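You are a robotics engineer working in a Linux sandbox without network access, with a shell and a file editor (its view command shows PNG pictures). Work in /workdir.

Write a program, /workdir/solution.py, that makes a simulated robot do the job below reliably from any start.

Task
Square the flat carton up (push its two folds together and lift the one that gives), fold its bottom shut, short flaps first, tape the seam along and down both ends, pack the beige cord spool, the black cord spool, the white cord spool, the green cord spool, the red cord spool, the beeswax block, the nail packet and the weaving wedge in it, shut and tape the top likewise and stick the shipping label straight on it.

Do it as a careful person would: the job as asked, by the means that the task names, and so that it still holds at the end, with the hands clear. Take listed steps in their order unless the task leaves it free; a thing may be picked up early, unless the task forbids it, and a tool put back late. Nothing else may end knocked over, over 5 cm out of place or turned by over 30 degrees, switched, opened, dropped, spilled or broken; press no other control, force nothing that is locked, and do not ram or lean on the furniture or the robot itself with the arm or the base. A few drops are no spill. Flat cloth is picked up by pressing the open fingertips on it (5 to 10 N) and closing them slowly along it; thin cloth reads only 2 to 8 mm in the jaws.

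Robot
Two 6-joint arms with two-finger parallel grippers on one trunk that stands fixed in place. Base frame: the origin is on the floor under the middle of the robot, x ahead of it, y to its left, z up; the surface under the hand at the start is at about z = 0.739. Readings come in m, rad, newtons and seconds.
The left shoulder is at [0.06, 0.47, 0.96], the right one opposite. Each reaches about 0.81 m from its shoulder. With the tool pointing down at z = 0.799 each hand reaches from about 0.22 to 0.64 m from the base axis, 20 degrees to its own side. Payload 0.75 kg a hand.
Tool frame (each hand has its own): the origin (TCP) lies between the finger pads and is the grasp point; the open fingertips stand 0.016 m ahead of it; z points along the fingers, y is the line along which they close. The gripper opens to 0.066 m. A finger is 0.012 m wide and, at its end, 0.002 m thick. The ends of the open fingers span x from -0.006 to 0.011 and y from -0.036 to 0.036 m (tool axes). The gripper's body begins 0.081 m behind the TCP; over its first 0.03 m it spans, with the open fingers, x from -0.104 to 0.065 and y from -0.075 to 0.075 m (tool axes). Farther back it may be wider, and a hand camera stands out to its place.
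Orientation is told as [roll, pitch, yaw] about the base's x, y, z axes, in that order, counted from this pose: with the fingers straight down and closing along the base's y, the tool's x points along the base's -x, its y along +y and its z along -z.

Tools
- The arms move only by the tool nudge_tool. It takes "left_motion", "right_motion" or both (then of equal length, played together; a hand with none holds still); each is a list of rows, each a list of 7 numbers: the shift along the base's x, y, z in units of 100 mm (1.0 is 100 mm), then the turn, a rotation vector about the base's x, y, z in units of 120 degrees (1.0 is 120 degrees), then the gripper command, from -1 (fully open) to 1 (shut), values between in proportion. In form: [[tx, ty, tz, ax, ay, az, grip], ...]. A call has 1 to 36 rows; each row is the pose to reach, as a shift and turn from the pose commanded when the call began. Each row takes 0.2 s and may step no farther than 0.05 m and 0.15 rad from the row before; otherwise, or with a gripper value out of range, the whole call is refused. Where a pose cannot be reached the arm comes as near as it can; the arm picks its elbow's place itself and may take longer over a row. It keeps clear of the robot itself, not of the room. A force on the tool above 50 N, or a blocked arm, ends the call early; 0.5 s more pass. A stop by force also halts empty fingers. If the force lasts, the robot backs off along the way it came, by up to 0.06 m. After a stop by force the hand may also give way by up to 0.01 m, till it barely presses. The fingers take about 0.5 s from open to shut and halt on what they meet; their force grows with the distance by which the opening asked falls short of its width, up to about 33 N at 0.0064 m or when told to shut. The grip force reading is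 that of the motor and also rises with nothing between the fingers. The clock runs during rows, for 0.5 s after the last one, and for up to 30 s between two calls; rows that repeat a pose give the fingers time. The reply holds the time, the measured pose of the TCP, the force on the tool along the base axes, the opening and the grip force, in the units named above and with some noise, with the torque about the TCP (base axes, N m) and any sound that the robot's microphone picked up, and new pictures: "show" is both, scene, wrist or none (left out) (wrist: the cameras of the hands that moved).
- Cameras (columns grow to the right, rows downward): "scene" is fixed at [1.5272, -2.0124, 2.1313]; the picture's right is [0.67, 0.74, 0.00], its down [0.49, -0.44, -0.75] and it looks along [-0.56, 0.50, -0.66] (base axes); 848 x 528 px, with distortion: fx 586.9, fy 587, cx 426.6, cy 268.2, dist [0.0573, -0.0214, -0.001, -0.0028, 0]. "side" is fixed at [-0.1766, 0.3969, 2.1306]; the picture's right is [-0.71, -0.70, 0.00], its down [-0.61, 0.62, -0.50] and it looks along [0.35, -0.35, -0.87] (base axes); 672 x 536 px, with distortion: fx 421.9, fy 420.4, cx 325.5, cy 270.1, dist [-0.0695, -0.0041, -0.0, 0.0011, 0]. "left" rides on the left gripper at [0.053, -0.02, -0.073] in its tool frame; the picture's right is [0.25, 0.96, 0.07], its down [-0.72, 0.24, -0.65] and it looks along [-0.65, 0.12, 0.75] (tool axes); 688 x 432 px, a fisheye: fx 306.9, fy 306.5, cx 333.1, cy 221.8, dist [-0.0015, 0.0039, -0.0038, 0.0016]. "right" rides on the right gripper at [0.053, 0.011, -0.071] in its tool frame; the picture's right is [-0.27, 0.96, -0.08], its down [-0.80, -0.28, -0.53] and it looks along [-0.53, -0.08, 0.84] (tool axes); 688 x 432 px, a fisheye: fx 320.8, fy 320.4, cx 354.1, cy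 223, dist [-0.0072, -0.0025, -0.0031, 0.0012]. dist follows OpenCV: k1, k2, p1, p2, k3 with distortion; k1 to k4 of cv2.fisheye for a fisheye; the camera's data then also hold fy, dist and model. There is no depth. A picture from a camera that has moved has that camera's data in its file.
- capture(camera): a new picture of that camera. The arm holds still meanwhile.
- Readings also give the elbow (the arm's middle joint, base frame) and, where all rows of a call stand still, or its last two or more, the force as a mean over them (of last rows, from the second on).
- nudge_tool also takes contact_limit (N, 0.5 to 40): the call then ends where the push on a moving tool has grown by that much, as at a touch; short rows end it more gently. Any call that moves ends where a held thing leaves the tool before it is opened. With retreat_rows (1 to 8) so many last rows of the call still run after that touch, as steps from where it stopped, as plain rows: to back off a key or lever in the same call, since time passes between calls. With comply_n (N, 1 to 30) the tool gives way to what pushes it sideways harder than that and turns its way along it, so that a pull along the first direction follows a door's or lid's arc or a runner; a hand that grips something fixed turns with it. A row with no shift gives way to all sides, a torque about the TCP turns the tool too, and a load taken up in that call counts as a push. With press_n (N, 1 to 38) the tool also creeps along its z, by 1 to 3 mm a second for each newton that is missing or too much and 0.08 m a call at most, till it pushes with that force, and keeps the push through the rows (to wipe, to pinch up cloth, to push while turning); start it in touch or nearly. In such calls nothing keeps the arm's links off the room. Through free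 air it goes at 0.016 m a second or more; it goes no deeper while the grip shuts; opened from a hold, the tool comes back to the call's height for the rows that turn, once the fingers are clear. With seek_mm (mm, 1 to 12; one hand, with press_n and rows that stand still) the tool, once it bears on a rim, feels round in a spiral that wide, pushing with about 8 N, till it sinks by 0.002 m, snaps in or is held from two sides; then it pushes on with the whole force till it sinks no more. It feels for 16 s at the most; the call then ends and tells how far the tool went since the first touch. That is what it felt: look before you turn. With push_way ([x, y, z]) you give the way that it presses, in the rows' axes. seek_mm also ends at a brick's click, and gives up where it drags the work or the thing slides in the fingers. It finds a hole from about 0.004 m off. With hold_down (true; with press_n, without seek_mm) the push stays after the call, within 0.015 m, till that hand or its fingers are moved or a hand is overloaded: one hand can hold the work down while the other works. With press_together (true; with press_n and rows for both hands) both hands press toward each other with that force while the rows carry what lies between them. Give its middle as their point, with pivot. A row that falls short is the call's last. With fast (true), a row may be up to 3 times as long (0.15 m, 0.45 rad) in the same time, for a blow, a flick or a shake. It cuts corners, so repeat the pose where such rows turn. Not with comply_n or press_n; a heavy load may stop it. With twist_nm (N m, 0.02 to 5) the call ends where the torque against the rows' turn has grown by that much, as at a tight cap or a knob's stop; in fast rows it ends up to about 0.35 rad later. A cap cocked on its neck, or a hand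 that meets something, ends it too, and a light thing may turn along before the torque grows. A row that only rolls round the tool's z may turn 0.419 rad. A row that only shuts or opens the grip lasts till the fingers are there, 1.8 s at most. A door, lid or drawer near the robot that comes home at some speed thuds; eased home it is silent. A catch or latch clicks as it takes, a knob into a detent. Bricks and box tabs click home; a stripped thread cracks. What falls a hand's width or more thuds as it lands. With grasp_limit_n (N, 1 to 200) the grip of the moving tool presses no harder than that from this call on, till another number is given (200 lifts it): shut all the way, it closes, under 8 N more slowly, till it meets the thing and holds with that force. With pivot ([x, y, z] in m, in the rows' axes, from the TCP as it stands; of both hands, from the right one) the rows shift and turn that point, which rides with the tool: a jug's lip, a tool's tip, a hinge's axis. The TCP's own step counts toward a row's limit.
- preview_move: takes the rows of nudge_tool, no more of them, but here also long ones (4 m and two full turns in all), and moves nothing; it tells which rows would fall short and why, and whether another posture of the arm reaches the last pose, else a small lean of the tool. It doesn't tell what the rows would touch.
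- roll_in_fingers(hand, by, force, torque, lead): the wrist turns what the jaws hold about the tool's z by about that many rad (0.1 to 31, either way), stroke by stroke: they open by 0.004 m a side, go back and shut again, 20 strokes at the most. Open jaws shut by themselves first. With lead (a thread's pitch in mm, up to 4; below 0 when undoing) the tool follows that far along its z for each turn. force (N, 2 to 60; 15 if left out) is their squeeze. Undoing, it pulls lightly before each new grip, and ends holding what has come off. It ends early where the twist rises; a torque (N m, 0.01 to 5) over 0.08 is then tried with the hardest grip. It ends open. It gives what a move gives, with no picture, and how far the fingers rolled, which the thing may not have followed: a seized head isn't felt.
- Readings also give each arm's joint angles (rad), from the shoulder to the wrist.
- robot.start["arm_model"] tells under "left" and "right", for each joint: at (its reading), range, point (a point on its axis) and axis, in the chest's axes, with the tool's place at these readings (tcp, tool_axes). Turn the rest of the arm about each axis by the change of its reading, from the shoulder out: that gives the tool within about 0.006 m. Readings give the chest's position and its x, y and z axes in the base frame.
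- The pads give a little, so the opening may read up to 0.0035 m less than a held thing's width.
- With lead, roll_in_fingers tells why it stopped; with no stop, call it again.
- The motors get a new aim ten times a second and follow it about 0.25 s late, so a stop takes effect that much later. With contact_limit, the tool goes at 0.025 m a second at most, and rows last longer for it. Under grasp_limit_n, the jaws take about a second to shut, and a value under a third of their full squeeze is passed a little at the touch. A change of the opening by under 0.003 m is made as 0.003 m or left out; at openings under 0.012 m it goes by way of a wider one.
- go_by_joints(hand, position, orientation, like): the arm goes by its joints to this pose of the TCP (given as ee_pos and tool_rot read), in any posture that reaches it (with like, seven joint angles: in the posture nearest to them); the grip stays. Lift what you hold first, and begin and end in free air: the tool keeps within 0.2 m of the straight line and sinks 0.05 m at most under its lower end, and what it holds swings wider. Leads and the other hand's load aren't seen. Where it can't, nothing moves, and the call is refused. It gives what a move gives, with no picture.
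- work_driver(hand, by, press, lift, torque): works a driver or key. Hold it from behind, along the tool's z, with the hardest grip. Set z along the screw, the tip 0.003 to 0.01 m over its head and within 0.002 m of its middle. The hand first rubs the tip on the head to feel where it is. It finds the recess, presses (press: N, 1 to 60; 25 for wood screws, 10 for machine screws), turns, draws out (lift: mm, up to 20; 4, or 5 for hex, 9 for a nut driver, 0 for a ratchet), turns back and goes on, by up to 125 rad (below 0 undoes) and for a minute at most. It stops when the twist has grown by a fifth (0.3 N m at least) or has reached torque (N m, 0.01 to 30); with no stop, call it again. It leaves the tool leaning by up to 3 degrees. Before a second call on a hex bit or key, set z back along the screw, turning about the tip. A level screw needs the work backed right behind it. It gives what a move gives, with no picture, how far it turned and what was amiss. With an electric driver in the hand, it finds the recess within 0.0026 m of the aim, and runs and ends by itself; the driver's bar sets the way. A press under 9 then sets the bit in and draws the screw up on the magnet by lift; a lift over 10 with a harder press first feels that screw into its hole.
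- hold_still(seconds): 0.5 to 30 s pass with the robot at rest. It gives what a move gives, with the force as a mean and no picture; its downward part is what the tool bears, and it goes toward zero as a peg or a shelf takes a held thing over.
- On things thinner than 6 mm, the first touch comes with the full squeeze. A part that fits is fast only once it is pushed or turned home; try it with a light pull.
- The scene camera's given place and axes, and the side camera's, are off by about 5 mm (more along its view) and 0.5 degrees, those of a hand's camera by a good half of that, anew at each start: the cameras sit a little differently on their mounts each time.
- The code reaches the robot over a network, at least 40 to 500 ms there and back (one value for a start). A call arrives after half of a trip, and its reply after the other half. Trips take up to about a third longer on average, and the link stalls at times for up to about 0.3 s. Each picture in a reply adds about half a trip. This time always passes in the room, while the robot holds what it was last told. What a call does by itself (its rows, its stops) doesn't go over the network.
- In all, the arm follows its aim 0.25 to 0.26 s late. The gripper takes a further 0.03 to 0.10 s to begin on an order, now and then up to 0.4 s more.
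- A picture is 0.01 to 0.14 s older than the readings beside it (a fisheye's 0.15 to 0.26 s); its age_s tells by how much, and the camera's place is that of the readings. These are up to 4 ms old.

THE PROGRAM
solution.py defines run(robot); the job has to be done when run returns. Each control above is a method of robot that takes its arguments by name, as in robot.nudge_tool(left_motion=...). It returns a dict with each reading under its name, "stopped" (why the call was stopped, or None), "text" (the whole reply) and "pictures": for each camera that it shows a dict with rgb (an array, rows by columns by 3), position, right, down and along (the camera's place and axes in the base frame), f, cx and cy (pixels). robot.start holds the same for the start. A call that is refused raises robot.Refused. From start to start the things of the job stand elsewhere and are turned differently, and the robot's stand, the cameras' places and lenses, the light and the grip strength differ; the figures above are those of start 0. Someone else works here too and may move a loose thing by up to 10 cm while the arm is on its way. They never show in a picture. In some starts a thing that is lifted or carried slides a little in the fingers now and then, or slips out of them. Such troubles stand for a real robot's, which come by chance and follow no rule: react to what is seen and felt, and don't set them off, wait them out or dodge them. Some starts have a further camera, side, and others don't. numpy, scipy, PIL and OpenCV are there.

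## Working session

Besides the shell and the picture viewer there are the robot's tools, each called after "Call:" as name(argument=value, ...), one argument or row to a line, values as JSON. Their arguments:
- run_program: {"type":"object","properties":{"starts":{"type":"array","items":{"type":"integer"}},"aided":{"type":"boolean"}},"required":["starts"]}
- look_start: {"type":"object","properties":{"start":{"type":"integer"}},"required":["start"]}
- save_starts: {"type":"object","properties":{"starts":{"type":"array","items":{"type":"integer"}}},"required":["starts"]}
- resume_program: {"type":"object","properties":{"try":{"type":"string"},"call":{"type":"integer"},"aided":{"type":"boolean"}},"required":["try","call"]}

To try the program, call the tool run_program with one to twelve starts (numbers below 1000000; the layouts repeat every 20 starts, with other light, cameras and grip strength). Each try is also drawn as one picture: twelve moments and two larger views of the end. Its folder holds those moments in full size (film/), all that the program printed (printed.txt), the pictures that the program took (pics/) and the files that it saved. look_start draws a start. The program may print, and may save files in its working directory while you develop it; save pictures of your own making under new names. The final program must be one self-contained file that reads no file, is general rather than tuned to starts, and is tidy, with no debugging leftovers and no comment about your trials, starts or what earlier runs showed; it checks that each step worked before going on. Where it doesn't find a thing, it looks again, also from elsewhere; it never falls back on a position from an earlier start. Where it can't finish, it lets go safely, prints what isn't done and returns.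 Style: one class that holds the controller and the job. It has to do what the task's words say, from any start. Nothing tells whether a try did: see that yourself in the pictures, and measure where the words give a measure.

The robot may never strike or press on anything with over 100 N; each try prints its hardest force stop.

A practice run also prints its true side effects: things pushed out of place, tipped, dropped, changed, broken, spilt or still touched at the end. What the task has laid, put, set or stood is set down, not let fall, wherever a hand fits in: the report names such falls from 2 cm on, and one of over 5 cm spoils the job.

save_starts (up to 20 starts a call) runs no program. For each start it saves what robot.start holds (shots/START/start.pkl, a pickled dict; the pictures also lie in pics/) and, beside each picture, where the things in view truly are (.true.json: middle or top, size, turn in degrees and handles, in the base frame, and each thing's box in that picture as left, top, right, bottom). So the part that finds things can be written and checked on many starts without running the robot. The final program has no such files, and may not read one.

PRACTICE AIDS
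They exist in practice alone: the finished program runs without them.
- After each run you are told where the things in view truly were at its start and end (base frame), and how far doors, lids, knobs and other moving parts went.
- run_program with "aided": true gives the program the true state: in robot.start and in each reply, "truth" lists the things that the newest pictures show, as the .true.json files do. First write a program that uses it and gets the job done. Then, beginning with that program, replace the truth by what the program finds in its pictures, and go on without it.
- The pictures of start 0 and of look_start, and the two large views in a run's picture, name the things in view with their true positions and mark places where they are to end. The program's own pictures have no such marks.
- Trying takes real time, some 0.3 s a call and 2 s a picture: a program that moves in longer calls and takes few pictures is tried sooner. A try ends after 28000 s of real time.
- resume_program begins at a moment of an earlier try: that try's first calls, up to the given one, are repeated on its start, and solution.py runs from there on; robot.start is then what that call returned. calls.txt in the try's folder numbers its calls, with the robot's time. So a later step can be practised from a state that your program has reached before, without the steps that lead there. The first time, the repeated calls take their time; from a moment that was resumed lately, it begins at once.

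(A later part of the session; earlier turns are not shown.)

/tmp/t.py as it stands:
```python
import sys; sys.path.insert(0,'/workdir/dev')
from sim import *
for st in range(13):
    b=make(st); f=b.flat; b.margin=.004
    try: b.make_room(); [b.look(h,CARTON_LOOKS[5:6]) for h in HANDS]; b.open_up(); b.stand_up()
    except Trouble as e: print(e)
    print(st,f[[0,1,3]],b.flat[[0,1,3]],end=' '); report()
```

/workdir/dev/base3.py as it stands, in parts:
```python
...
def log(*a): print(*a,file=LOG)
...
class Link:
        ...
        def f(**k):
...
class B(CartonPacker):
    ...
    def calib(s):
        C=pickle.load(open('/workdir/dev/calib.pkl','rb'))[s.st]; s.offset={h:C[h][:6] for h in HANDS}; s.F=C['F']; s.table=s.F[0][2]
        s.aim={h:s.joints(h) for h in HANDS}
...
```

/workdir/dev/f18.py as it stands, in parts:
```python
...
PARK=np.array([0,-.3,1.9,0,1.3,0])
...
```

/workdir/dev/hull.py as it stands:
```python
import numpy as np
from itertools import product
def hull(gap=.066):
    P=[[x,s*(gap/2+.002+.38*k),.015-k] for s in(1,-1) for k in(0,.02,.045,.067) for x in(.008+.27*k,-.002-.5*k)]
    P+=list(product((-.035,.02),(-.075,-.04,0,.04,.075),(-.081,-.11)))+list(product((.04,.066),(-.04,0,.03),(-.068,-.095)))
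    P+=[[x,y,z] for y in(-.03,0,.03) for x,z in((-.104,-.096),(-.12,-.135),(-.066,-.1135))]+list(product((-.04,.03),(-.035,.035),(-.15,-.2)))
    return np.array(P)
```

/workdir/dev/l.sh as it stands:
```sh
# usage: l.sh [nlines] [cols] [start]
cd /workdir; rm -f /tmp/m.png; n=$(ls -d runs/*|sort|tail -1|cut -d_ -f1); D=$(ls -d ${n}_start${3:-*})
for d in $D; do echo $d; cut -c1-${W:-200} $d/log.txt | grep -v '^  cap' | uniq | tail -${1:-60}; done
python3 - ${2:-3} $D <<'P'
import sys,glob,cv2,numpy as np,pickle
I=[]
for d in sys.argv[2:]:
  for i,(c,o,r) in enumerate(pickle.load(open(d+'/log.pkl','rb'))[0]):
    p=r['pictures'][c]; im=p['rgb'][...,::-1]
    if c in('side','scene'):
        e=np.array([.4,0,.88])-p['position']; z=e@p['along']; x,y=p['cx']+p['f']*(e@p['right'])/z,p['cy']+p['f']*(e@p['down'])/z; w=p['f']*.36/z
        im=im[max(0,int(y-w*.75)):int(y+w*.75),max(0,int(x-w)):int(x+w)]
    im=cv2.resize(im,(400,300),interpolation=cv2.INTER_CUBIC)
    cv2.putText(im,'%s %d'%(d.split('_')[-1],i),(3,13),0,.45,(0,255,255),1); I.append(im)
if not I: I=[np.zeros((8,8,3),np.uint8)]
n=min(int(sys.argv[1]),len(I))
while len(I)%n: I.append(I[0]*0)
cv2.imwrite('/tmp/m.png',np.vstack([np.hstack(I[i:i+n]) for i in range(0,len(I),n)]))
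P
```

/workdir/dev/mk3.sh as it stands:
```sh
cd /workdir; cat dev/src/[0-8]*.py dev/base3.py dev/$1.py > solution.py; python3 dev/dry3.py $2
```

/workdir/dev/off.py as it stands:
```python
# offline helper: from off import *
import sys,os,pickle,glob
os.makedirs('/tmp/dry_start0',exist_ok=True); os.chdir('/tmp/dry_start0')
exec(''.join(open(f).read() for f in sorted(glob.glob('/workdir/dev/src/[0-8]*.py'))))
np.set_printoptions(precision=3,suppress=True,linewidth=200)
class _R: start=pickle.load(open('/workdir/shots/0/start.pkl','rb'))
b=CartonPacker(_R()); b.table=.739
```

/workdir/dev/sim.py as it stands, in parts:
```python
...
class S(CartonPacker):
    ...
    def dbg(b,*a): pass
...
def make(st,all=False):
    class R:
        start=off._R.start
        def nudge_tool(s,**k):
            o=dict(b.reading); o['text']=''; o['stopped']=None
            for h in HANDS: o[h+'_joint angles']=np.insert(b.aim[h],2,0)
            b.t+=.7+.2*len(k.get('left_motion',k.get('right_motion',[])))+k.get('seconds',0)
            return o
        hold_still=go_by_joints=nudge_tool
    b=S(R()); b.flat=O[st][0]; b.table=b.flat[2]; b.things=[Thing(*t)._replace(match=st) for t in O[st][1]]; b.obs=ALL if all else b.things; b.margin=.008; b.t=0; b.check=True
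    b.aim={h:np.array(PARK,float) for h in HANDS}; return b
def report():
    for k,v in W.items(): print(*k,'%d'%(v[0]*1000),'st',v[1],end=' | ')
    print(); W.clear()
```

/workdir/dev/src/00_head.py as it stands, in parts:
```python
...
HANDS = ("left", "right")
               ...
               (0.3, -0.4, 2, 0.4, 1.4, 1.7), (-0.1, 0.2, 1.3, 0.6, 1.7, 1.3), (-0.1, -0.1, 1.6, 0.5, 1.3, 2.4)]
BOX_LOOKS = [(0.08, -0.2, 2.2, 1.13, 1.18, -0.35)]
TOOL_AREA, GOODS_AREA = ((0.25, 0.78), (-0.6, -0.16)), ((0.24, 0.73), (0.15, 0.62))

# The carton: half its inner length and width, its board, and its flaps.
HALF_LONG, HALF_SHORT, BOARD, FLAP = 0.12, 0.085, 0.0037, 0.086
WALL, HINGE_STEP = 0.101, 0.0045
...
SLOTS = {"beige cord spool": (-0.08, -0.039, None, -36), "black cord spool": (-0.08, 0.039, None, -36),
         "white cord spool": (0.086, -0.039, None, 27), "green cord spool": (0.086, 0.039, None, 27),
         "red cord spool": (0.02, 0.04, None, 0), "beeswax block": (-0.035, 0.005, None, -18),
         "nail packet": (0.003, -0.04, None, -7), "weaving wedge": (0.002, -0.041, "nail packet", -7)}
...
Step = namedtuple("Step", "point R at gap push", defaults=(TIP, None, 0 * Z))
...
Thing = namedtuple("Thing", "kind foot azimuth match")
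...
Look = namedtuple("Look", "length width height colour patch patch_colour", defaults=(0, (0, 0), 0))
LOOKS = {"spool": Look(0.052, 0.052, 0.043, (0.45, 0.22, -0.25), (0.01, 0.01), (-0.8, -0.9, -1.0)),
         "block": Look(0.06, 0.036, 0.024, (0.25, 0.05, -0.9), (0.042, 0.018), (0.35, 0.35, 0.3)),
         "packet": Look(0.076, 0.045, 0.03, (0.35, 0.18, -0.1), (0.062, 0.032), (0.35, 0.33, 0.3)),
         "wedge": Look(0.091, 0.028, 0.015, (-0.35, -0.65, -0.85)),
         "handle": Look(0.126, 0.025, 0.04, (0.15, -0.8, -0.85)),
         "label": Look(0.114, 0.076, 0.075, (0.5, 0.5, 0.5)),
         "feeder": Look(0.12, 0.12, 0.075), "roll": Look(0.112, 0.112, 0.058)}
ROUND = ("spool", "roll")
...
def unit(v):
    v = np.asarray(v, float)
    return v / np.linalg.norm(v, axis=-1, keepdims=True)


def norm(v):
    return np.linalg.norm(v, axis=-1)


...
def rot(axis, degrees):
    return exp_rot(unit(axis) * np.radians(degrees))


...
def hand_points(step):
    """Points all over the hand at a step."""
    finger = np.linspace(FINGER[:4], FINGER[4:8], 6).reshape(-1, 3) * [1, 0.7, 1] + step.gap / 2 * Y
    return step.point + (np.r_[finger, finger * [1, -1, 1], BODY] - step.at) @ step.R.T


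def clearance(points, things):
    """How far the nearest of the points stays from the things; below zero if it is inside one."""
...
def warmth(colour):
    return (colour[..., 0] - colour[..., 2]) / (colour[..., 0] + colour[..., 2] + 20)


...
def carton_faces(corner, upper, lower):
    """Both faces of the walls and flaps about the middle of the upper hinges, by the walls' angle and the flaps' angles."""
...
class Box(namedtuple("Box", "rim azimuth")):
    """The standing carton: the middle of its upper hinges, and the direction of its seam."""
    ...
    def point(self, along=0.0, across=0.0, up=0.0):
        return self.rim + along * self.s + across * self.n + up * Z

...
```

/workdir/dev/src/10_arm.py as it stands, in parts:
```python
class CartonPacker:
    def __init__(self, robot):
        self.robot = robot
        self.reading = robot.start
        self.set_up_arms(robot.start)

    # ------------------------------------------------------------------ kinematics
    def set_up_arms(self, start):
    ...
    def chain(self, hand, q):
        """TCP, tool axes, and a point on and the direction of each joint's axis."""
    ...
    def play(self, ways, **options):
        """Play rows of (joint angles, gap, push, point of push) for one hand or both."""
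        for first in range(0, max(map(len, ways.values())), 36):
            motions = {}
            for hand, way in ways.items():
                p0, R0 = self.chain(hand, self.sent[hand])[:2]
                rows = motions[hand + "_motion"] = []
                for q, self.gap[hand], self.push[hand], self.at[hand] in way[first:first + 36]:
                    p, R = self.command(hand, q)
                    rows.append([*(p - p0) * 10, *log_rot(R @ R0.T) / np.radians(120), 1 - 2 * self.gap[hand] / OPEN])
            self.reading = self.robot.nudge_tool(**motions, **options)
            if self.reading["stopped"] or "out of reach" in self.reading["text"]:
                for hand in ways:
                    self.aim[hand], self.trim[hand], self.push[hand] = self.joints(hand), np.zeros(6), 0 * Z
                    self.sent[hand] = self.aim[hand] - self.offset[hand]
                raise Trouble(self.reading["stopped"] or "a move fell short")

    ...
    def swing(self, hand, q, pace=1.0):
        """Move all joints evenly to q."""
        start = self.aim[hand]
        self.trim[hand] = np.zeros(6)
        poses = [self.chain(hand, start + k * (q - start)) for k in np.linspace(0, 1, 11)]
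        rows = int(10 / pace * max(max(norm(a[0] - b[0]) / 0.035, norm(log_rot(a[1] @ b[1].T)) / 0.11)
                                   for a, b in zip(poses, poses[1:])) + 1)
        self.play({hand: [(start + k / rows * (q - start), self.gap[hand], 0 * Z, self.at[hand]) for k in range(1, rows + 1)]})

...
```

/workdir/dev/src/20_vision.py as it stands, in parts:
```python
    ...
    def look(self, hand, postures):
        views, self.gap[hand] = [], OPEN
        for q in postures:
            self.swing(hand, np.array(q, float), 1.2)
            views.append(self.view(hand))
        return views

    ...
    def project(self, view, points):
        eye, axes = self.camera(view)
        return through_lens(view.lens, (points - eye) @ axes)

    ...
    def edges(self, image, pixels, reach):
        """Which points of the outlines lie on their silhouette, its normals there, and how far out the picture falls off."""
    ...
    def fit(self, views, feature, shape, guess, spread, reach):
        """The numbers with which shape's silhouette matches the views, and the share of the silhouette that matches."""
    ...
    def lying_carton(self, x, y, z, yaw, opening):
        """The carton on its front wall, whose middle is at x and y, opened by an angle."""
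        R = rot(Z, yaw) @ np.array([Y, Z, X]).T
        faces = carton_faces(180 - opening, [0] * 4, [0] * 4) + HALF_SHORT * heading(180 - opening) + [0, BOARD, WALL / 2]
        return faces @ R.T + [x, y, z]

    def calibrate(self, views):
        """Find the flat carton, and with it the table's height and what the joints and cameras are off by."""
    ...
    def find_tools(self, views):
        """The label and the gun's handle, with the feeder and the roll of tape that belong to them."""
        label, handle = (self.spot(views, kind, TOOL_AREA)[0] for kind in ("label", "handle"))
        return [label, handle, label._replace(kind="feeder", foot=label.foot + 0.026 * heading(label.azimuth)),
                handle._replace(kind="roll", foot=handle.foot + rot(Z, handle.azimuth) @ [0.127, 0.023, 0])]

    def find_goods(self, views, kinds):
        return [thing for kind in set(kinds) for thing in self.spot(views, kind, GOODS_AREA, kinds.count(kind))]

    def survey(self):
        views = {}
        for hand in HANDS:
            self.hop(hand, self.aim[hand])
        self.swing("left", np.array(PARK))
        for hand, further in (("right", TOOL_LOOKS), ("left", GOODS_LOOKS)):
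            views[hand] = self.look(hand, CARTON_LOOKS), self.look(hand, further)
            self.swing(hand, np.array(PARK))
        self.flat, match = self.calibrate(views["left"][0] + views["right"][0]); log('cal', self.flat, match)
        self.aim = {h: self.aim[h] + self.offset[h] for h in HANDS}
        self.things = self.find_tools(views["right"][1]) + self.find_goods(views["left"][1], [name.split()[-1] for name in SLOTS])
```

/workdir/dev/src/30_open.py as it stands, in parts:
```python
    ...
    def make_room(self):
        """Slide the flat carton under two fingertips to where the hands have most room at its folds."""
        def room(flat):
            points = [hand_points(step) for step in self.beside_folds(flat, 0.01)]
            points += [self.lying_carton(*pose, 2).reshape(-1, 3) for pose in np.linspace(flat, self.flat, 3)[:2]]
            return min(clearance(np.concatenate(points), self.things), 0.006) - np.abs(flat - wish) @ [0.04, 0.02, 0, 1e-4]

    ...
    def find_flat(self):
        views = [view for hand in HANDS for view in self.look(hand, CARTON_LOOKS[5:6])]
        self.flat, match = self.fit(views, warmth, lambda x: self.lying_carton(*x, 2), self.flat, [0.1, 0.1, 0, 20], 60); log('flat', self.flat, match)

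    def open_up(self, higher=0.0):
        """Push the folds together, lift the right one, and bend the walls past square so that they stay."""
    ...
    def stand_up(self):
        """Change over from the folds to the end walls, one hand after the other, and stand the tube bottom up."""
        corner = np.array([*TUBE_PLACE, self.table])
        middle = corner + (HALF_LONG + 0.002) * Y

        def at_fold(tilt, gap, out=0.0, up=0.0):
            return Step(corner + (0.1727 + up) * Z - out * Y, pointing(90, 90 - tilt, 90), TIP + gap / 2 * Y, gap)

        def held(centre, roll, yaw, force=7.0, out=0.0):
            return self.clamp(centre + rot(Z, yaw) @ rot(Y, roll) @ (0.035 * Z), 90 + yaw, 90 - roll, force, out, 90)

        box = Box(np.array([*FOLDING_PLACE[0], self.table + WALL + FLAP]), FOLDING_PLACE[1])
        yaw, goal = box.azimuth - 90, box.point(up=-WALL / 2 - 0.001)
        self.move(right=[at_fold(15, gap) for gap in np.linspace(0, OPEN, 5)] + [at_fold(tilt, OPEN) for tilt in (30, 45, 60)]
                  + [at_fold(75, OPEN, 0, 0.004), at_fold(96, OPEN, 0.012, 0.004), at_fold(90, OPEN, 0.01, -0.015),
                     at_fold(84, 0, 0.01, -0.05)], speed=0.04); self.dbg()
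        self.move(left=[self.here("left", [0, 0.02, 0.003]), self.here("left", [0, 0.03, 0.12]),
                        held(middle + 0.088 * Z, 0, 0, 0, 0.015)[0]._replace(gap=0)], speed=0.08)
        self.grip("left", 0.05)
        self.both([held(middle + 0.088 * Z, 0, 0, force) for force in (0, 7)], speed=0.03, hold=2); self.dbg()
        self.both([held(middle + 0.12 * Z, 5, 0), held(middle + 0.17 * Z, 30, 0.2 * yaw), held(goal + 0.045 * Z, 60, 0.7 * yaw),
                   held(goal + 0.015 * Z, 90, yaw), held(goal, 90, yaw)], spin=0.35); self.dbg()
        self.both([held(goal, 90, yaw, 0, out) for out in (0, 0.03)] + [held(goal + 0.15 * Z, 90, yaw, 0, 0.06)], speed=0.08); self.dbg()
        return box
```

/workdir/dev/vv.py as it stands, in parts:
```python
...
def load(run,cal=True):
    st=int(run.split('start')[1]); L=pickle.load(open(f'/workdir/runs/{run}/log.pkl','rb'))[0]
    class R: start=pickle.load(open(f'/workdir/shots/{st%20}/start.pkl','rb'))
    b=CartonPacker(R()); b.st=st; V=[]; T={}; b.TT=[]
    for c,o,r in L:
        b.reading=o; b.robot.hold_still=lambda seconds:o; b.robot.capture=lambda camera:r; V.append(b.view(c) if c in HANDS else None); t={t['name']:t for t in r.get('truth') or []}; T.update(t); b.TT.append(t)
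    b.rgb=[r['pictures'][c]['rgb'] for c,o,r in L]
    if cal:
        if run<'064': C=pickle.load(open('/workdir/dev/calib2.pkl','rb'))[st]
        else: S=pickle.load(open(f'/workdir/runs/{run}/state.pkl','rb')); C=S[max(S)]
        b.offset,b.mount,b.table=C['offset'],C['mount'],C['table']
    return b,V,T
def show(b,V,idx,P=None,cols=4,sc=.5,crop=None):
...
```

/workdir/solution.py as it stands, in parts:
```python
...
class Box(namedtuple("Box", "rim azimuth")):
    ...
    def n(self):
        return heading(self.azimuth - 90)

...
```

```bash
cd /workdir && cat > dev/design3.py <<'E'
import sys; sys.path.insert(0,'/workdir/dev')
from off import *
from hull import hull
H=hull(); rng=np.random.default_rng(0); EYE=np.array([.053,0,-.072]); h='left'
pts=np.array([(.38+.13*np.cos(a),.14*np.sin(a),z) for a in np.arange(8)*np.pi/4 for z in (.76,.85,.93,1.0)])
C=[]
def ok(q):
    p,R,P,_=b.chain(h,q); W=np.r_[p+H@R.T,P[3:4]]
    return W[:,2].min()>.88 and W[:,0].max()<.62 and np.maximum(norm(W[:,:2]-[.38,.03])-.22,W[:,2]-1.06).min()>0 and W[:,1].min()>.08
for _ in range(60000):
    q=np.round(rng.uniform([-.5,-.9,.7,-2,.4,-2.6],[1.4,.8,2.4,2,1.9,2.6]),1); p,R=b.chain(h,q)[:2]
    r=pts-p-R@EYE; d=norm(r); e=unit(r)@R; a=np.degrees(np.arctan2(-e[:,0],e[:,2])); sd=np.degrees(np.arcsin(np.abs(e[:,1])))
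    vis=(a>3)&((sd<38)&(a<25)|(sd<15)&(a<56))&(d<.65)&(unit(r)[:,2]<-.45)
    if vis.mean()>.7 and all(ok(np.array(PARK)+k*(q-PARK)) for k in(1,.75,.5,.25)): C.append((vis.mean(),d.mean(),q,p+R@EYE,np.abs(q-PARK).sum()))
C.sort(key=lambda c:-c[0]+c[1]*.5+.03*c[4])
for c in C[:25]: print(*[np.round(x,2) for x in c])
E
python3 dev/design3.py
```

```text
0.91 0.48 [0.2 0.  1.6 1.2 1.3 1.9] [0.44 0.26 1.25] 3.9
0.88 0.48 [ 1.1 -0.3  1.6  0.2  1.3  1.6] [0.14 0.15 1.25] 3.2
0.81 0.46 [ 0.5 -0.3  1.8  0.6  1.5  0.3] [0.22 0.28 1.18] 1.7
0.84 0.46 [ 0.8 -0.4  1.8  0.4  1.   1.5] [0.21 0.18 1.24] 3.2
0.88 0.47 [ 0.8 -0.2  1.5  0.4  1.1  2.4] [0.29 0.14 1.3 ] 4.3
0.88 0.46 [ 0.6 -0.5  2.   0.6  0.8  2.6] [0.3  0.24 1.25] 4.6
0.81 0.47 [ 0.2 -0.2  1.8  1.1  1.3  1.1] [0.34 0.27 1.24] 2.6
0.81 0.49 [ 0.7 -0.3  1.6  0.4  1.6  0.9] [0.19 0.24 1.24] 2.6
0.84 0.51 [ 0.2 -0.2  1.6  1.   1.5  1.6] [0.34 0.28 1.29] 3.4
0.84 0.48 [ 0.4 -0.3  1.7  0.6  1.1 -2.6] [0.4  0.3  1.24] 4.0
0.81 0.41 [ 0.7  0.   1.4  0.1  1.2 -2.5] [0.42 0.19 1.22] 4.2
0.84 0.48 [ 0.7 -0.5  1.9  0.2  0.8 -2.6] [0.33 0.27 1.26] 4.2
0.81 0.45 [0.5 0.1 1.2 0.7 1.6 1.2] [0.33 0.19 1.26] 3.8
0.81 0.49 [ 0.2 -0.2  1.7  1.   1.6  1.3] [0.31 0.28 1.26] 3.1
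0.84 0.46 [ 0.6 -0.7  2.3  0.8  0.6  2. ] [0.24 0.26 1.21] 4.9
0.78 0.48 [ 0.6 -0.5  1.9  0.2  1.1 -1.4] [0.3  0.34 1.19] 2.6
0.75 0.45 [ 0.6 -0.2  1.6  0.6  1.4  0.4] [0.24 0.23 1.21] 2.1
0.81 0.52 [ 1.1 -0.4  1.6 -0.4  1.5 -0.9] [0.24 0.3  1.26] 3.0
0.81 0.49 [ 0.9 -0.1  1.2 -0.1  1.6 -1.6] [0.33 0.24 1.29] 3.8
0.78 0.51 [ 0.4 -0.3  1.6  0.8  1.6  0.6] [0.23 0.28 1.27] 2.4
0.81 0.48 [ 0.8 -0.6  2.1 -0.3  0.7 -2. ] [0.31 0.3  1.22] 4.2
0.78 0.51 [ 0.9 -0.2  1.3  0.1  1.7  0.8] [0.19 0.23 1.27] 2.9
0.78 0.46 [ 1.1 -0.3  1.7 -0.6  1.1 -1.6] [0.31 0.22 1.26] 3.7
0.78 0.44 [ 0.8 -0.4  1.9  0.4  0.7  2.2] [0.26 0.17 1.25] 4.1
0.81 0.51 [ 0.8 -0.4  1.6  0.1  1.1 -2.5] [0.31 0.24 1.31] 4.0
```

```bash
cd /workdir && python3 - <<'E'
import re
def sub(f,a,b):
    s=open('dev/src/'+f).read(); assert s.count(a)==1,(f,a,s.count(a)); open('dev/src/'+f,'w').write(s.replace(a,b))
sub('00_head.py','BOX_LOOKS = [(0.08, -0.2, 2.2, 1.13, 1.18, -0.35)]','BOX_LOOKS = [(0.8, -0.4, 1.8, 0.4, 1, 1.5), (0.2, 0, 1.6, 1.2, 1.3, 1.9)]')
sub('00_head.py','''"roll": Look(0.112, 0.112, 0.058)}''','''"roll": Look(0.112, 0.112, 0.058), "carton": Look(0.25, 0.18, 0.3),
         "table": Look(2, 2, 0), "stand": Look(0.4, 1.4, 0.1), "leaflet": Look(0.2, 0.6, 0.35)}''')
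sub('10_arm.py','''        """Move all joints evenly to q."""
        start = self.aim[hand]
        self.trim[hand] = np.zeros(6)
        poses = [self.chain(hand, start + k * (q - start)) for k in np.linspace(0, 1, 11)]
''','''        """Move all joints evenly to q, with the shoulder raised on the way as far as it takes to clear the things."""
        def way(lift, rows):
            return [start + k * (q - start) - lift * np.sin(np.pi * k) * np.eye(6)[1] for k in np.linspace(0, 1, rows + 1)]

        def room(lift):
            steps = [Step(*self.chain(hand, angles)[:2], 0 * Z, self.gap[hand]) for angles in way(lift, 16)]
            return sum(min(clearance(hand_points(step), self.obstacles()), 0.025) for step in steps) - 0.01 * lift

        start, self.trim[hand] = self.aim[hand], np.zeros(6)
        lift = max((0, 0.1, 0.2, 0.35, 0.5), key=room)
        poses = [self.chain(hand, angles) for angles in way(lift, 10)]
''')
sub('10_arm.py','''[(start + k / rows * (q - start), self.gap[hand], 0 * Z, self.at[hand]) for k in range(1, rows + 1)]''','''[(angles, self.gap[hand], 0 * Z, self.at[hand]) for angles in way(lift, rows)[1:]]''')
sub('10_arm.py','''        self.set_up_arms(robot.start)
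''','''        self.table, self.flat, self.box, self.flaps = 0.739, None, None, np.zeros(4)
        self.tools, self.goods = [], []
        self.set_up_arms(robot.start)
''')
sub('20_vision.py','''        self.things = self.find_tools(views["right"][1]) + self.find_goods(views["left"][1], [name.split()[-1] for name in SLOTS])
''','''        self.tools = self.find_tools(views["right"][1])
        self.goods = self.find_goods(views["left"][1], [name.split()[-1] for name in SLOTS])

    def find_box(self, *guesses):
        """Find the standing carton and its upper flaps' angles, beginning from each of the guesses for the short and long flaps."""
        def shape(x):
            return carton_faces(x[3], x[4:], [lower] * 4) @ rot(Z, x[2]).T + [*x[:2], rim[2]]

        rim, azimuth = self.box
        lower = 0 if rim[2] > self.table + 0.15 else 90
        views = [view for hand in HANDS for view in self.look(hand, BOX_LOOKS)]
        found, match = max((self.fit(views, warmth, shape, [*rim[:2], azimuth, 90, *flaps, *flaps], [0.05, 0.05, 15, 8] + [15] * 4, 50)
                            for flaps in guesses), key=lambda choice: choice[1]); log('box', found, match); self.dbg()
        self.box, self.flaps = Box(np.array([*found[:2], rim[2]]), found[2]), found[4:]

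    def obstacles(self):
        things = [Thing(kind, np.array([x, y, self.table]), 0, 1) for kind, x, y in FURNITURE] + self.tools + self.goods
        if self.box:
            top = FLAP * np.cos(np.radians(self.flaps.min()))
            things.append(Thing("carton", self.box.point(up=top - LOOKS["carton"].height), self.box.azimuth, 1))
        return things
''')
sub('00_head.py','''
# The carton: half''','''FURNITURE = (("table", 0, 0), ("stand", 0, 0), ("leaflet", 0.79, 0.12))

# The carton: half''')
sub('30_open.py','self.things)','self.tools + self.goods)')
sub('30_open.py','''        def at_fold(tilt, gap, out=0.0, up=0.0):
            return Step(corner + (0.1727 + up) * Z - out * Y,''','''        def at_fold(tilt, gap, out=0.0, up=0.0):
            return Step(corner + [0.4 * min(up, 0), -out, 0.1727 + up],''')
sub('30_open.py','@ (0.035 * Z), 90 + yaw','@ [-0.02, 0, 0.035], 90 + yaw')
sub('30_open.py','''        return box
''','''        self.box = box
''')
s=open('dev/sim.py').read().replace('b.things','b.goods'); open('dev/sim.py','w').write(s)
E
cat > dev/ed.py <<'E'
def sub(f,a,b):
    import glob; f=glob.glob('/workdir/dev/src/'+f+'*')[0] if f[0].isdigit() else '/workdir/dev/'+f
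    s=open(f).read(); assert s.count(a)==1,(f,a,s.count(a)); open(f,'w').write(s.replace(a,b))
E
cat > dev/f19.py <<'E'
def exp(b):
    if b.dry: return
    b.survey(); log(b.T.get('front wall')); log([(t.kind,round(float(t.match),2)) for t in b.tools[:2]+b.goods])
    b.make_room(); b.find_flat(); log(b.T.get('front wall')); b.open_up(); b.stand_up(); b.find_box((0,0))
E
python3 /tmp/t.py | cut -d']' -f3 | tr -d '\n'; sh dev/mk3.sh f19
```

```text
    open_up 31 l spool 0 st 3 |    stand_up 13 r label -1 st 6 |   open_up 31 l spool 3 st 8 |     dry END 0
```

```bash
cd /workdir && python3 - <<'E'
import sys; sys.path.insert(0,'dev'); from ed import sub
sub('30','at_fold(84, 0, 0.01, -0.05)','at_fold(81, 0, 0.01, -0.05)')
E
sh dev/mk3.sh f19
```

```text
dry END 0
```

Call:
run_program(
  starts=[11,7,2,6],
  aided=true,
)

```text
start 11: the program ran to its end; ended at 112 s after 67 calls; force stops 0; side effects: none; picture: runs/064_start11/film.png
truly, at the start (base frame, m): flat carton middle [0.445, 0.098, 0.739], turned -89.0 degrees; beige cord spool middle [0.322, 0.342, 0.757], turned -84.0 degrees; flat carton inside top [0.401, 0.097, 0.825], turned -89.0 degrees; black cord spool middle [0.421, 0.413, 0.757], turned -47.0 degrees; white cord spool middle [0.498, 0.418, 0.757], turned -9.0 degrees; green cord spool middle [0.325, 0.413, 0.757], turned 54.0 degrees; red cord spool middle [0.406, 0.348, 0.757], turned 126.0 degrees; beeswax block middle [0.502, 0.314, 0.749], turned -100.0 degrees; nail packet middle [0.628, 0.395, 0.752], turned -69.0 degrees; weaving wedge middle [0.604, 0.262, 0.747], turned -107.0 degrees; shipping label middle [0.603, -0.284, 0.812], turned -89.0 degrees; flat carton front bottom flap middle [0.351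, 0.096, 0.739], turned to 0.0 degrees (shut 90.0, open 0.0); flat carton back bottom flap middle [0.355, -0.074, 0.748], turned to 0.0 degrees (shut 90.0, open 0.0); flat carton left bottom flap middle [0.355, 0.131, 0.746], turned to 0.0 degrees (shut 90.0, open 0.0); flat carton back wall middle [0.449, -0.072, 0.748], turned to 178.0 degrees (shut 90.0, open 0.0); flat carton left wall middle [0.444, 0.133, 0.746], turned to 2.0 degrees (shut 90.0, open 0.0)
truly, at the end (base frame, m): beige cord spool middle [0.322, 0.342, 0.757], turned -84.0 degrees; flat carton inside top [0.401, 0.097, 0.825], turned -89.0 degrees; black cord spool middle [0.421, 0.413, 0.757], turned -47.0 degrees; white cord spool middle [0.498, 0.418, 0.757], turned -9.0 degrees; green cord spool middle [0.325, 0.413, 0.757], turned 54.0 degrees; red cord spool middle [0.406, 0.348, 0.757], turned 126.0 degrees; beeswax block middle [0.502, 0.314, 0.749], turned -100.0 degrees; nail packet middle [0.628, 0.395, 0.752], turned -69.0 degrees; weaving wedge middle [0.604, 0.262, 0.747], turned -107.0 degrees; shipping label middle [0.603, -0.284, 0.812], turned -89.0 degrees; flat carton left wall middle [0.444, 0.133, 0.746], turned to 2.0 degrees (shut 90.0, open 0.0); flat carton left bottom flap middle [0.355, 0.131, 0.746], turned to 0.0 degrees (shut 90.0, open 0.0); flat carton front bottom flap middle [0.351, 0.096, 0.739], turned to 0.0 degrees (shut 90.0, open 0.0); flat carton left top flap middle [0.534, 0.135, 0.746], turned to 0.0 degrees (shut 90.0, open 0.0); flat carton front top flap middle [0.539, 0.1, 0.739], turned to 0.0 degrees (shut 90.0, open 0.0); red tape gun middle [0.46, -0.403, 0.766], turned 11.0 degrees
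truly, parts that move: flat carton front bottom flap turns from 90 (shut) to 0 (open) degrees: 0 at the start, 0 to 0 on the way, 0 at the end; flat carton back bottom flap turns from 90 (shut) to 0 (open) degrees: 0 at the start, 0 to 0 on the way, 0 at the end; flat carton left bottom flap turns from 90 (shut) to 0 (open) degrees: 0 at the start, 0 to 0 on the way, 0 at the end; flat carton back wall turns from 90 (shut) to 0 (open) degrees: 178 at the start, 178 to 178 on the way, 178 at the end; flat carton left wall turns from 90 (shut) to 0 (open) degrees: 2 at the start, 2 to 2 on the way, 2 at the end; flat carton right bottom flap turns from 90 (shut) to 0 (open) degrees: -0 at the start, -0 to -0 on the way, -0 at the end; flat carton back top flap turns from 90 (shut) to 0 (open) degrees: 0 at the start, 0 to 0 on the way, 0 at the end; flat carton front top flap turns from 90 (shut) to 0 (open) degrees: 0 at the start, 0 to 0 on the way, 0 at the end

start 7: the program ran to its end; ended at 125 s after 67 calls; force stops 0; side effects: none; picture: runs/064_start7/film.png
truly, at the start (base frame, m): flat carton middle [0.447, 0.066, 0.745], turned -96.0 degrees; beige cord spool middle [0.379, 0.359, 0.765], turned -93.0 degrees; flat carton inside top [0.403, 0.071, 0.831], turned -96.0 degrees; black cord spool middle [0.476, 0.272, 0.765], turned -45.0 degrees; white cord spool middle [0.536, 0.366, 0.765], turned -4.0 degrees; green cord spool middle [0.334, 0.305, 0.765], turned 31.0 degrees; red cord spool middle [0.453, 0.342, 0.765], turned 115.0 degrees; beeswax block middle [0.568, 0.27, 0.754], turned -69.0 degrees; nail packet middle [0.666, 0.356, 0.757], turned -61.0 degrees; weaving wedge middle [0.636, 0.19, 0.753], turned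 -95.0 degrees; shipping label middle [0.557, -0.332, 0.818], turned -96.0 degrees; flat carton back bottom flap middle [0.336, -0.093, 0.755], turned to 0.0 degrees (shut 90.0, open 0.0); flat carton front bottom flap middle [0.354, 0.076, 0.745], turned to 0.0 degrees (shut 90.0, open 0.0); flat carton left bottom flap middle [0.361, 0.11, 0.752], turned to 0.0 degrees (shut 90.0, open 0.0); flat carton back wall middle [0.43, -0.103, 0.755], turned to 178.0 degrees (shut 90.0, open 0.0); flat carton right bottom flap middle [0.337, -0.129, 0.748], turned to -0.0 degrees (shut 90.0, open 0.0)
truly, at the end (base frame, m): flat carton middle [0.447, 0.066, 0.745], turned -96.0 degrees; beige cord spool middle [0.379, 0.359, 0.765], turned -93.0 degrees; flat carton inside top [0.403, 0.071, 0.831], turned -96.0 degrees; black cord spool middle [0.476, 0.272, 0.765], turned -45.0 degrees; white cord spool middle [0.536, 0.366, 0.765], turned -4.0 degrees; green cord spool middle [0.334, 0.305, 0.765], turned 31.0 degrees; red cord spool middle [0.453, 0.342, 0.765], turned 115.0 degrees; beeswax block middle [0.568, 0.27, 0.754], turned -69.0 degrees; nail packet middle [0.666, 0.356, 0.757], turned -61.0 degrees; weaving wedge middle [0.636, 0.19, 0.753], turned -95.0 degrees; shipping label middle [0.557, -0.332, 0.818], turned -96.0 degrees; flat carton left bottom flap middle [0.361, 0.11, 0.752], turned to 0.0 degrees (shut 90.0, open 0.0); flat carton left wall middle [0.45, 0.101, 0.752], turned to 2.0 degrees (shut 90.0, open 0.0); flat carton front bottom flap middle [0.354, 0.076, 0.745], turned to 0.0 degrees (shut 90.0, open 0.0); flat carton left top flap middle [0.54, 0.092, 0.752], turned to 0.0 degrees (shut 90.0, open 0.0); flat carton front top flap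 middle [0.54, 0.057, 0.745], turned to 0.0 degrees (shut 90.0, open 0.0)
truly, parts that move: flat carton back bottom flap turns from 90 (shut) to 0 (open) degrees: 0 at the start, 0 to 0 on the way, 0 at the end; flat carton front bottom flap turns from 90 (shut) to 0 (open) degrees: 0 at the start, 0 to 0 on the way, 0 at the end; flat carton left bottom flap turns from 90 (shut) to 0 (open) degrees: 0 at the start, 0 to 0 on the way, 0 at the end; flat carton back wall turns from 90 (shut) to 0 (open) degrees: 178 at the start, 178 to 178 on the way, 178 at the end; flat carton right bottom flap turns from 90 (shut) to 0 (open) degrees: -0 at the start, -0 to -0 on the way, -0 at the end; flat carton left wall turns from 90 (shut) to 0 (open) degrees: 2 at the start, 2 to 2 on the way, 2 at the end; flat carton back top flap turns from 90 (shut) to 0 (open) degrees: 0 at the start, 0 to 0 on the way, 0 at the end; flat carton front top flap turns from 90 (shut) to 0 (open) degrees: 0 at the start, 0 to 0 on the way, 0 at the end

start 2: the program ran to its end; ended at 116 s after 67 calls; force stops 0; side effects: none; picture: runs/064_start2/film.png
truly, at the start (base frame, m): flat carton middle [0.433, 0.137, 0.74], turned -85.0 degrees; beige cord spool middle [0.271, 0.438, 0.76], turned -102.0 degrees; flat carton inside top [0.389, 0.133, 0.827], turned -85.0 degrees; black cord spool middle [0.302, 0.352, 0.76], turned -36.0 degrees; white cord spool middle [0.383, 0.455, 0.76], turned 33.0 degrees; green cord spool middle [0.412, 0.342, 0.76], turned 84.0 degrees; red cord spool middle [0.45, 0.45, 0.76], turned 97.0 degrees; beeswax block middle [0.571, 0.39, 0.75], turned 93.0 degrees; nail packet middle [0.496, 0.368, 0.754], turned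 106.0 degrees; weaving wedge middle [0.524, 0.504, 0.748], turned -103.0 degrees; shipping label middle [0.616, -0.234, 0.813], turned -85.0 degrees; flat carton back bottom flap middle [0.354, -0.04, 0.75], turned to 0.0 degrees (shut 90.0, open 0.0); flat carton front bottom flap middle [0.34, 0.129, 0.74], turned to 0.0 degrees (shut 90.0, open 0.0); flat carton left bottom flap middle [0.341, 0.164, 0.747], turned to 0.0 degrees (shut 90.0, open 0.0); flat carton back wall middle [0.448, -0.032, 0.75], turned to 178.0 degrees (shut 90.0, open 0.0); flat carton left wall middle [0.43, 0.172, 0.747], turned to 2.0 degrees (shut 90.0, open 0.0)
truly, at the end (base frame, m): beige cord spool middle [0.271, 0.438, 0.76], turned -102.0 degrees; flat carton inside top [0.389, 0.133, 0.827], turned -85.0 degrees; black cord spool middle [0.302, 0.352, 0.76], turned -36.0 degrees; white cord spool middle [0.383, 0.455, 0.76], turned 33.0 degrees; green cord spool middle [0.412, 0.342, 0.76], turned 84.0 degrees; red cord spool middle [0.45, 0.45, 0.76], turned 97.0 degrees; beeswax block middle [0.571, 0.39, 0.75], turned 93.0 degrees; nail packet middle [0.496, 0.368, 0.754], turned 106.0 degrees; weaving wedge middle [0.524, 0.504, 0.748], turned -103.0 degrees; shipping label middle [0.616, -0.234, 0.813], turned -85.0 degrees; flat carton left wall middle [0.43, 0.172, 0.747], turned to 2.0 degrees (shut 90.0, open 0.0); flat carton left bottom flap middle [0.341, 0.164, 0.747], turned to 0.0 degrees (shut 90.0, open 0.0); flat carton left top flap middle [0.52, 0.18, 0.747], turned to 0.0 degrees (shut 90.0, open 0.0); flat carton front bottom flap middle [0.34, 0.129, 0.74], turned to 0.0 degrees (shut 90.0, open 0.0); flat carton front top flap middle [0.527, 0.145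, 0.74], turned to 0.0 degrees (shut 90.0, open 0.0); flat carton back wall middle [0.448, -0.032, 0.75], turned to 178.0 degrees (shut 90.0, open 0.0)
truly, parts that move: flat carton back bottom flap turns from 90 (shut) to 0 (open) degrees: 0 at the start, 0 to 0 on the way, 0 at the end; flat carton front bottom flap turns from 90 (shut) to 0 (open) degrees: 0 at the start, 0 to 0 on the way, 0 at the end; flat carton left bottom flap turns from 90 (shut) to 0 (open) degrees: 0 at the start, 0 to 0 on the way, 0 at the end; flat carton back wall turns from 90 (shut) to 0 (open) degrees: 178 at the start, 178 to 178 on the way, 178 at the end; flat carton left wall turns from 90 (shut) to 0 (open) degrees: 2 at the start, 2 to 2 on the way, 2 at the end; flat carton right bottom flap turns from 90 (shut) to 0 (open) degrees: -0 at the start, -0 to -0 on the way, -0 at the end; flat carton back top flap turns from 90 (shut) to 0 (open) degrees: 0 at the start, 0 to 0 on the way, 0 at the end; flat carton front top flap turns from 90 (shut) to 0 (open) degrees: 0 at the start, 0 to 0 on the way, 0 at the end

start 6: the program ran to its end; ended at 126 s after 67 calls; force stops 0; side effects: none; picture: runs/064_start6/film.png
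truly, at the start (base frame, m): flat carton middle [0.43, 0.1, 0.745], turned -98.0 degrees; beige cord spool middle [0.445, 0.257, 0.766], turned -73.0 degrees; flat carton inside top [0.386, 0.106, 0.832], turned -98.0 degrees; black cord spool middle [0.634, 0.379, 0.766], turned -57.0 degrees; white cord spool middle [0.326, 0.384, 0.766], turned -23.0 degrees; green cord spool middle [0.354, 0.302, 0.766], turned 70.0 degrees; red cord spool middle [0.39, 0.479, 0.766], turned 118.0 degrees; beeswax block middle [0.536, 0.261, 0.755], turned -103.0 degrees; nail packet middle [0.502, 0.405, 0.759], turned -1.0 degrees; weaving wedge middle [0.615, 0.241, 0.754], turned -91.0 degrees; shipping label middle [0.483, -0.301, 0.818], turned -101.0 degrees; flat carton back bottom flap middle [0.314, -0.056, 0.755], turned to 0.0 degrees (shut 90.0, open 0.0); flat carton back wall middle [0.407, -0.068, 0.755], turned to 178.0 degrees (shut 90.0, open 0.0); flat carton front bottom flap middle [0.337, 0.113, 0.745], turned to 0.0 degrees (shut 90.0, open 0.0); flat carton left bottom flap middle [0.345, 0.147, 0.752], turned to 0.0 degrees (shut 90.0, open 0.0); flat carton back top flap middle [0.5, -0.081, 0.755], turned to 0.0 degrees (shut 90.0, open 0.0)
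truly, at the end (base frame, m): beige cord spool middle [0.445, 0.257, 0.766], turned -73.0 degrees; flat carton inside top [0.386, 0.106, 0.832], turned -98.0 degrees; black cord spool middle [0.634, 0.379, 0.766], turned -57.0 degrees; white cord spool middle [0.326, 0.384, 0.766], turned -23.0 degrees; green cord spool middle [0.354, 0.302, 0.766], turned 70.0 degrees; red cord spool middle [0.39, 0.479, 0.766], turned 118.0 degrees; beeswax block middle [0.536, 0.261, 0.755], turned -103.0 degrees; nail packet middle [0.502, 0.405, 0.759], turned -1.0 degrees; weaving wedge middle [0.615, 0.241, 0.754], turned -91.0 degrees; shipping label middle [0.483, -0.301, 0.818], turned -101.0 degrees; flat carton left wall middle [0.434, 0.135, 0.752], turned to 2.0 degrees (shut 90.0, open 0.0); flat carton left bottom flap middle [0.345, 0.147, 0.752], turned to 0.0 degrees (shut 90.0, open 0.0); flat carton left top flap middle [0.524, 0.123, 0.752], turned to 0.0 degrees (shut 90.0, open 0.0); flat carton front bottom flap middle [0.337, 0.113, 0.745], turned to 0.0 degrees (shut 90.0, open 0.0); flat carton front top flap middle [0.523, 0.088, 0.745], turned to 0.0 degrees (shut 90.0, open 0.0); flat carton back wall middle [0.407, -0.068, 0.755], turned to 178.0 degrees (shut 90.0, open 0.0)
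truly, parts that move: flat carton back bottom flap turns from 90 (shut) to 0 (open) degrees: 0 at the start, 0 to 0 on the way, 0 at the end; flat carton back wall turns from 90 (shut) to 0 (open) degrees: 178 at the start, 178 to 178 on the way, 178 at the end; flat carton front bottom flap turns from 90 (shut) to 0 (open) degrees: 0 at the start, 0 to 0 on the way, 0 at the end; flat carton left bottom flap turns from 90 (shut) to 0 (open) degrees: 0 at the start, 0 to 0 on the way, 0 at the end; flat carton back top flap turns from 90 (shut) to 0 (open) degrees: 0 at the start, 0 to 0 on the way, 0 at the end; flat carton left wall turns from 90 (shut) to 0 (open) degrees: 2 at the start, 2 to 2 on the way, 2 at the end; flat carton right bottom flap turns from 90 (shut) to 0 (open) degrees: -0 at the start, -0 to -0 on the way, -0 at the end; flat carton front top flap turns from 90 (shut) to 0 (open) degrees: 0 at the start, 0 to 0 on the way, 0 at the end
```

```bash
cd /workdir && W=230 sh dev/l.sh 40
```

```text
runs/064_start11
FAIL #66 [('exp', 981), ('survey', 563), ('look', 456), ('swing', 399), ('play', 355), ('f', 922), ('call', 68), ('_answer', 54)] Refused('row 1 steps farther than a row can; nothing moved')
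runs/064_start2
FAIL #66 [('exp', 981), ('survey', 563), ('look', 456), ('swing', 399), ('play', 355), ('f', 922), ('call', 68), ('_answer', 54)] Refused('row 1 steps farther than a row can; nothing moved')
runs/064_start6
FAIL #66 [('exp', 981), ('survey', 563), ('look', 456), ('swing', 399), ('play', 355), ('f', 922), ('call', 68), ('_answer', 54)] Refused('row 1 steps farther than a row can; nothing moved')
runs/064_start7
FAIL #66 [('exp', 981), ('survey', 563), ('look', 456), ('swing', 399), ('play', 355), ('f', 922), ('call', 68), ('_answer', 54)] Refused('row 1 steps farther than a row can; nothing moved')
```

```bash
cd /workdir && python3 - <<'E'
import sys; sys.path.insert(0,'dev'); from ed import sub
sub('10','''            self.reading = self.robot.nudge_tool(**motions, **options)
''','''            strides = np.concatenate([np.diff(rows, axis=0, prepend=0) for rows in motions.values()])
            fast = bool(norm(strides[:, :3]).max() > 0.49 or norm(strides[:, 3:6]).max() > 0.071)
            self.reading = self.robot.nudge_tool(**motions, **options, fast=fast)
''')
sub('20','self.swing(hand, np.array(q, float), 1.2)','self.swing(hand, np.array(q, float))')
sub('sim.py',"            b.t+=.7","            b.fast+=k.get('fast',0); b.t+=.7")
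sub('sim.py',"b.t=0;","b.t=b.fast=0;")
E
cat > /tmp/t.py <<'E'
import sys; sys.path.insert(0,'/workdir/dev')
from sim import *
for st in (0,):
    b=make(st); f=b.flat; b.margin=.004
    b.look('right',CARTON_LOOKS+TOOL_LOOKS+[PARK]); b.look('left',CARTON_LOOKS+GOODS_LOOKS+[PARK]); print(b.fast)
    b.make_room(); [b.look(h,CARTON_LOOKS[5:6]) for h in HANDS]; b.open_up(); b.stand_up(); [b.look(h,BOX_LOOKS) for h in HANDS]
    print(st,b.fast,b.t,end=' '); report()
E
python3 /tmp/t.py
cat > /tmp/u.py <<'E'
import sys; sys.path.insert(0,'/workdir/dev')
from vv import *
for st in (11,7,2,6):
    b,V,T=load(f'064_start{st}',0); t=time.time()
    f,m=b.calibrate(V[:8]+V[12:20]); tr=pickle.load(open('/workdir/dev/obs.pkl','rb'))[st][0]
    print(st,len(V),((f-tr)*[1e3,1e3,1e3,1]).round(1),round(m,2),round(time.time()-t))
    th=b.find_tools(V[8:12])[:2]+b.find_goods(V[20:],[n.split()[-1] for n in SLOTS]); O=[Thing(*t) for t in pickle.load(open('/workdir/dev/obs.pkl','rb'))[st][1]]
    print('  ',*['%s %.2f %d'%(t.kind[:3],t.match,1000*min(norm((o.foot-t.foot)[:2]) for o in O if o.kind==t.kind)) for t in th],sep=' | ')
E
python3 /tmp/u.py
```

```text
7
0 9 270.6000000000001 
11 20 [-1.7 -8.1 -1.6 -0.8] 0.96 1Traceback (most recent call last):
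  File "/tmp/u.py", line 7, in <module>
    th=b.find_tools(V[8:12])[:2]+b.find_goods(V[20:],[n.split()[-1] for n in SLOTS]); O=[Thing(*t) for t in pickle.load(open('/workdir/dev/obs.pkl','rb'))[st][1]]
                                 ~~~~~~~~~~~~^^^^^^^^^^^^^^^^^^^^^^^^^^^^^^^^^^^^^^^
  File "<string>", line 557, in find_goods
  File "<string>", line 480, in spot
  File "<string>", line 475, in from_above
    dout = self.data[indx]
           ~~~~~~~~~^^^^^^
IndexError: too many indices for array: array is 1-dimensional, but 3 were indexed
```

```bash
cd /workdir && cat > /tmp/u.py <<'E'
import sys; sys.path.insert(0,'/workdir/dev')
from vv import *
C2=pickle.load(open('/workdir/dev/calib2.pkl','rb')); C1=pickle.load(open('/workdir/dev/calib.pkl','rb'))
for st in (11,7,2,6):
    b,V,T=load(f'064_start{st}',0); t=time.time()
    f,m=b.calibrate(V[:8]+V[12:20]); tr=pickle.load(open('/workdir/dev/obs.pkl','rb'))[st][0]
    print(st,len(V),((f-tr)*[1e3,1e3,1e3,1]).round(1),round(m,2),round(time.time()-t))
    for h in HANDS: print('   ',(1e3*b.offset[h]).round(),(1e3*b.mount[h]).round(), (1e3*C2[st]['offset'][h]).round(), (1e3*C1[st][h]).round() if st in C1 else '')
    r=[]
    for v in V[:8]+V[12:20]:
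        u,n,m=b.edges(np.float32(warmth(v.colour)),b.project(v,b.lying_carton(*f,2)),4); r.append('%.1f'%np.median(np.abs(m)))
    print('   ',*r)
    th=b.find_tools(V[8:12])[:2]; O=[Thing(*t) for t in pickle.load(open('/workdir/dev/obs.pkl','rb'))[st][1]]
    print('  ',*['%s %.2f %s'%(t.kind[:3],t.match,[(1000*(t.foot-o.foot)[:2]).round() for o in O if o.kind==t.kind][0]) for t in th],sep=' | ')
    if st==11: show(b,V,range(20),b.lying_carton(*f,2),5,.4)
E
python3 /tmp/u.py
```

```text
11 20 [-1.7 -8.1 -1.6 -0.8] 0.96 1
    [ -5.  -1.   2.  63. -24.  42.] [-4.  3.  1. -2. -1. -0.] [  5.   3.   4.  66. -25.  36.] [-17. -11.  15.  62. -27.  43.  -4.   2.  -2.   1.  -1.  -1.]
    [ -4.   7.   3. -34.  39. -23.] [-2. -5.  3.  3. -1.  0.] [ -2.  24.   4. -21.  39.  -1.] [  0.  12. -14. -35.  40. -32.  -4.  -5.   5.   3.   1.  -0.]
    0.6 0.6 0.6 0.6 0.4 0.6 0.6 0.4 0.6 0.6 0.4 0.8 0.4 0.4 0.4 0.4
   | lab 0.90 [-7. -8.] | han 0.86 [-6. -4.]
7 20 [ 9.6 -9.2 -1.3 -0.9] 0.94 1
    [ 35.   7.  -6. -46. -79.  36.] [ 1.  4.  1. -3. -0. -1.] [ 37.  11. -10. -47. -79.  38.] 
    [-17.   7.  -1. -12.  -3. -51.] [-2. -5.  5.  1.  0.  0.] [-17.  13.  -4. -10.  -4. -52.] 
    0.6 0.4 0.6 0.6 0.4 0.6 0.6 0.6 0.6 inf 0.8 0.6 0.4 0.6 0.4 0.4
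   | lab 0.83 [  3. -10.] | han 0.83 [ 4. -5.]
2 20 [ 1.8 -1.3 -2.1 -0.1] 0.98 1
    [-13.   7.  -4.  43. -11. -13.] [-1.  2.  4.  0.  2. -0.] [-15.  12.  -6.  42. -11.  -2.] 
    [ -2.   5.   0.   7. -19. -43.] [ 0. -2.  3. -0. -0. -0.] [ -1.  12.  -3.  10. -19. -47.] 
    0.8 0.4 0.3 0.4 0.6 0.6 0.4 0.4 0.6 0.4 0.4 0.6 0.2 0.4 0.8 0.5
   | lab 0.88 [2. 0.] | han 0.84 [5. 1.]
6 20 [-2.6  4.  -0.6  0.8] 0.97 1
    [  0.   2.   4. -35.  26.   9.] [ 0. -1.  1.  1. -0.  0.] [  2.   6.  -0. -35.  26.   9.] 
    [ 21.   4.   5. -18. -44.  17.] [-1. -2.  3.  1. -0.  0.] [ 21.   7.   3. -18. -44.  17.] 
    0.6 0.4 0.6 0.4 0.6 0.6 0.4 0.4 0.4 0.6 0.6 0.6 0.3 0.6 0.4 0.4
   | lab 0.72 [3. 5.] | han 0.79 [4. 5.]
```

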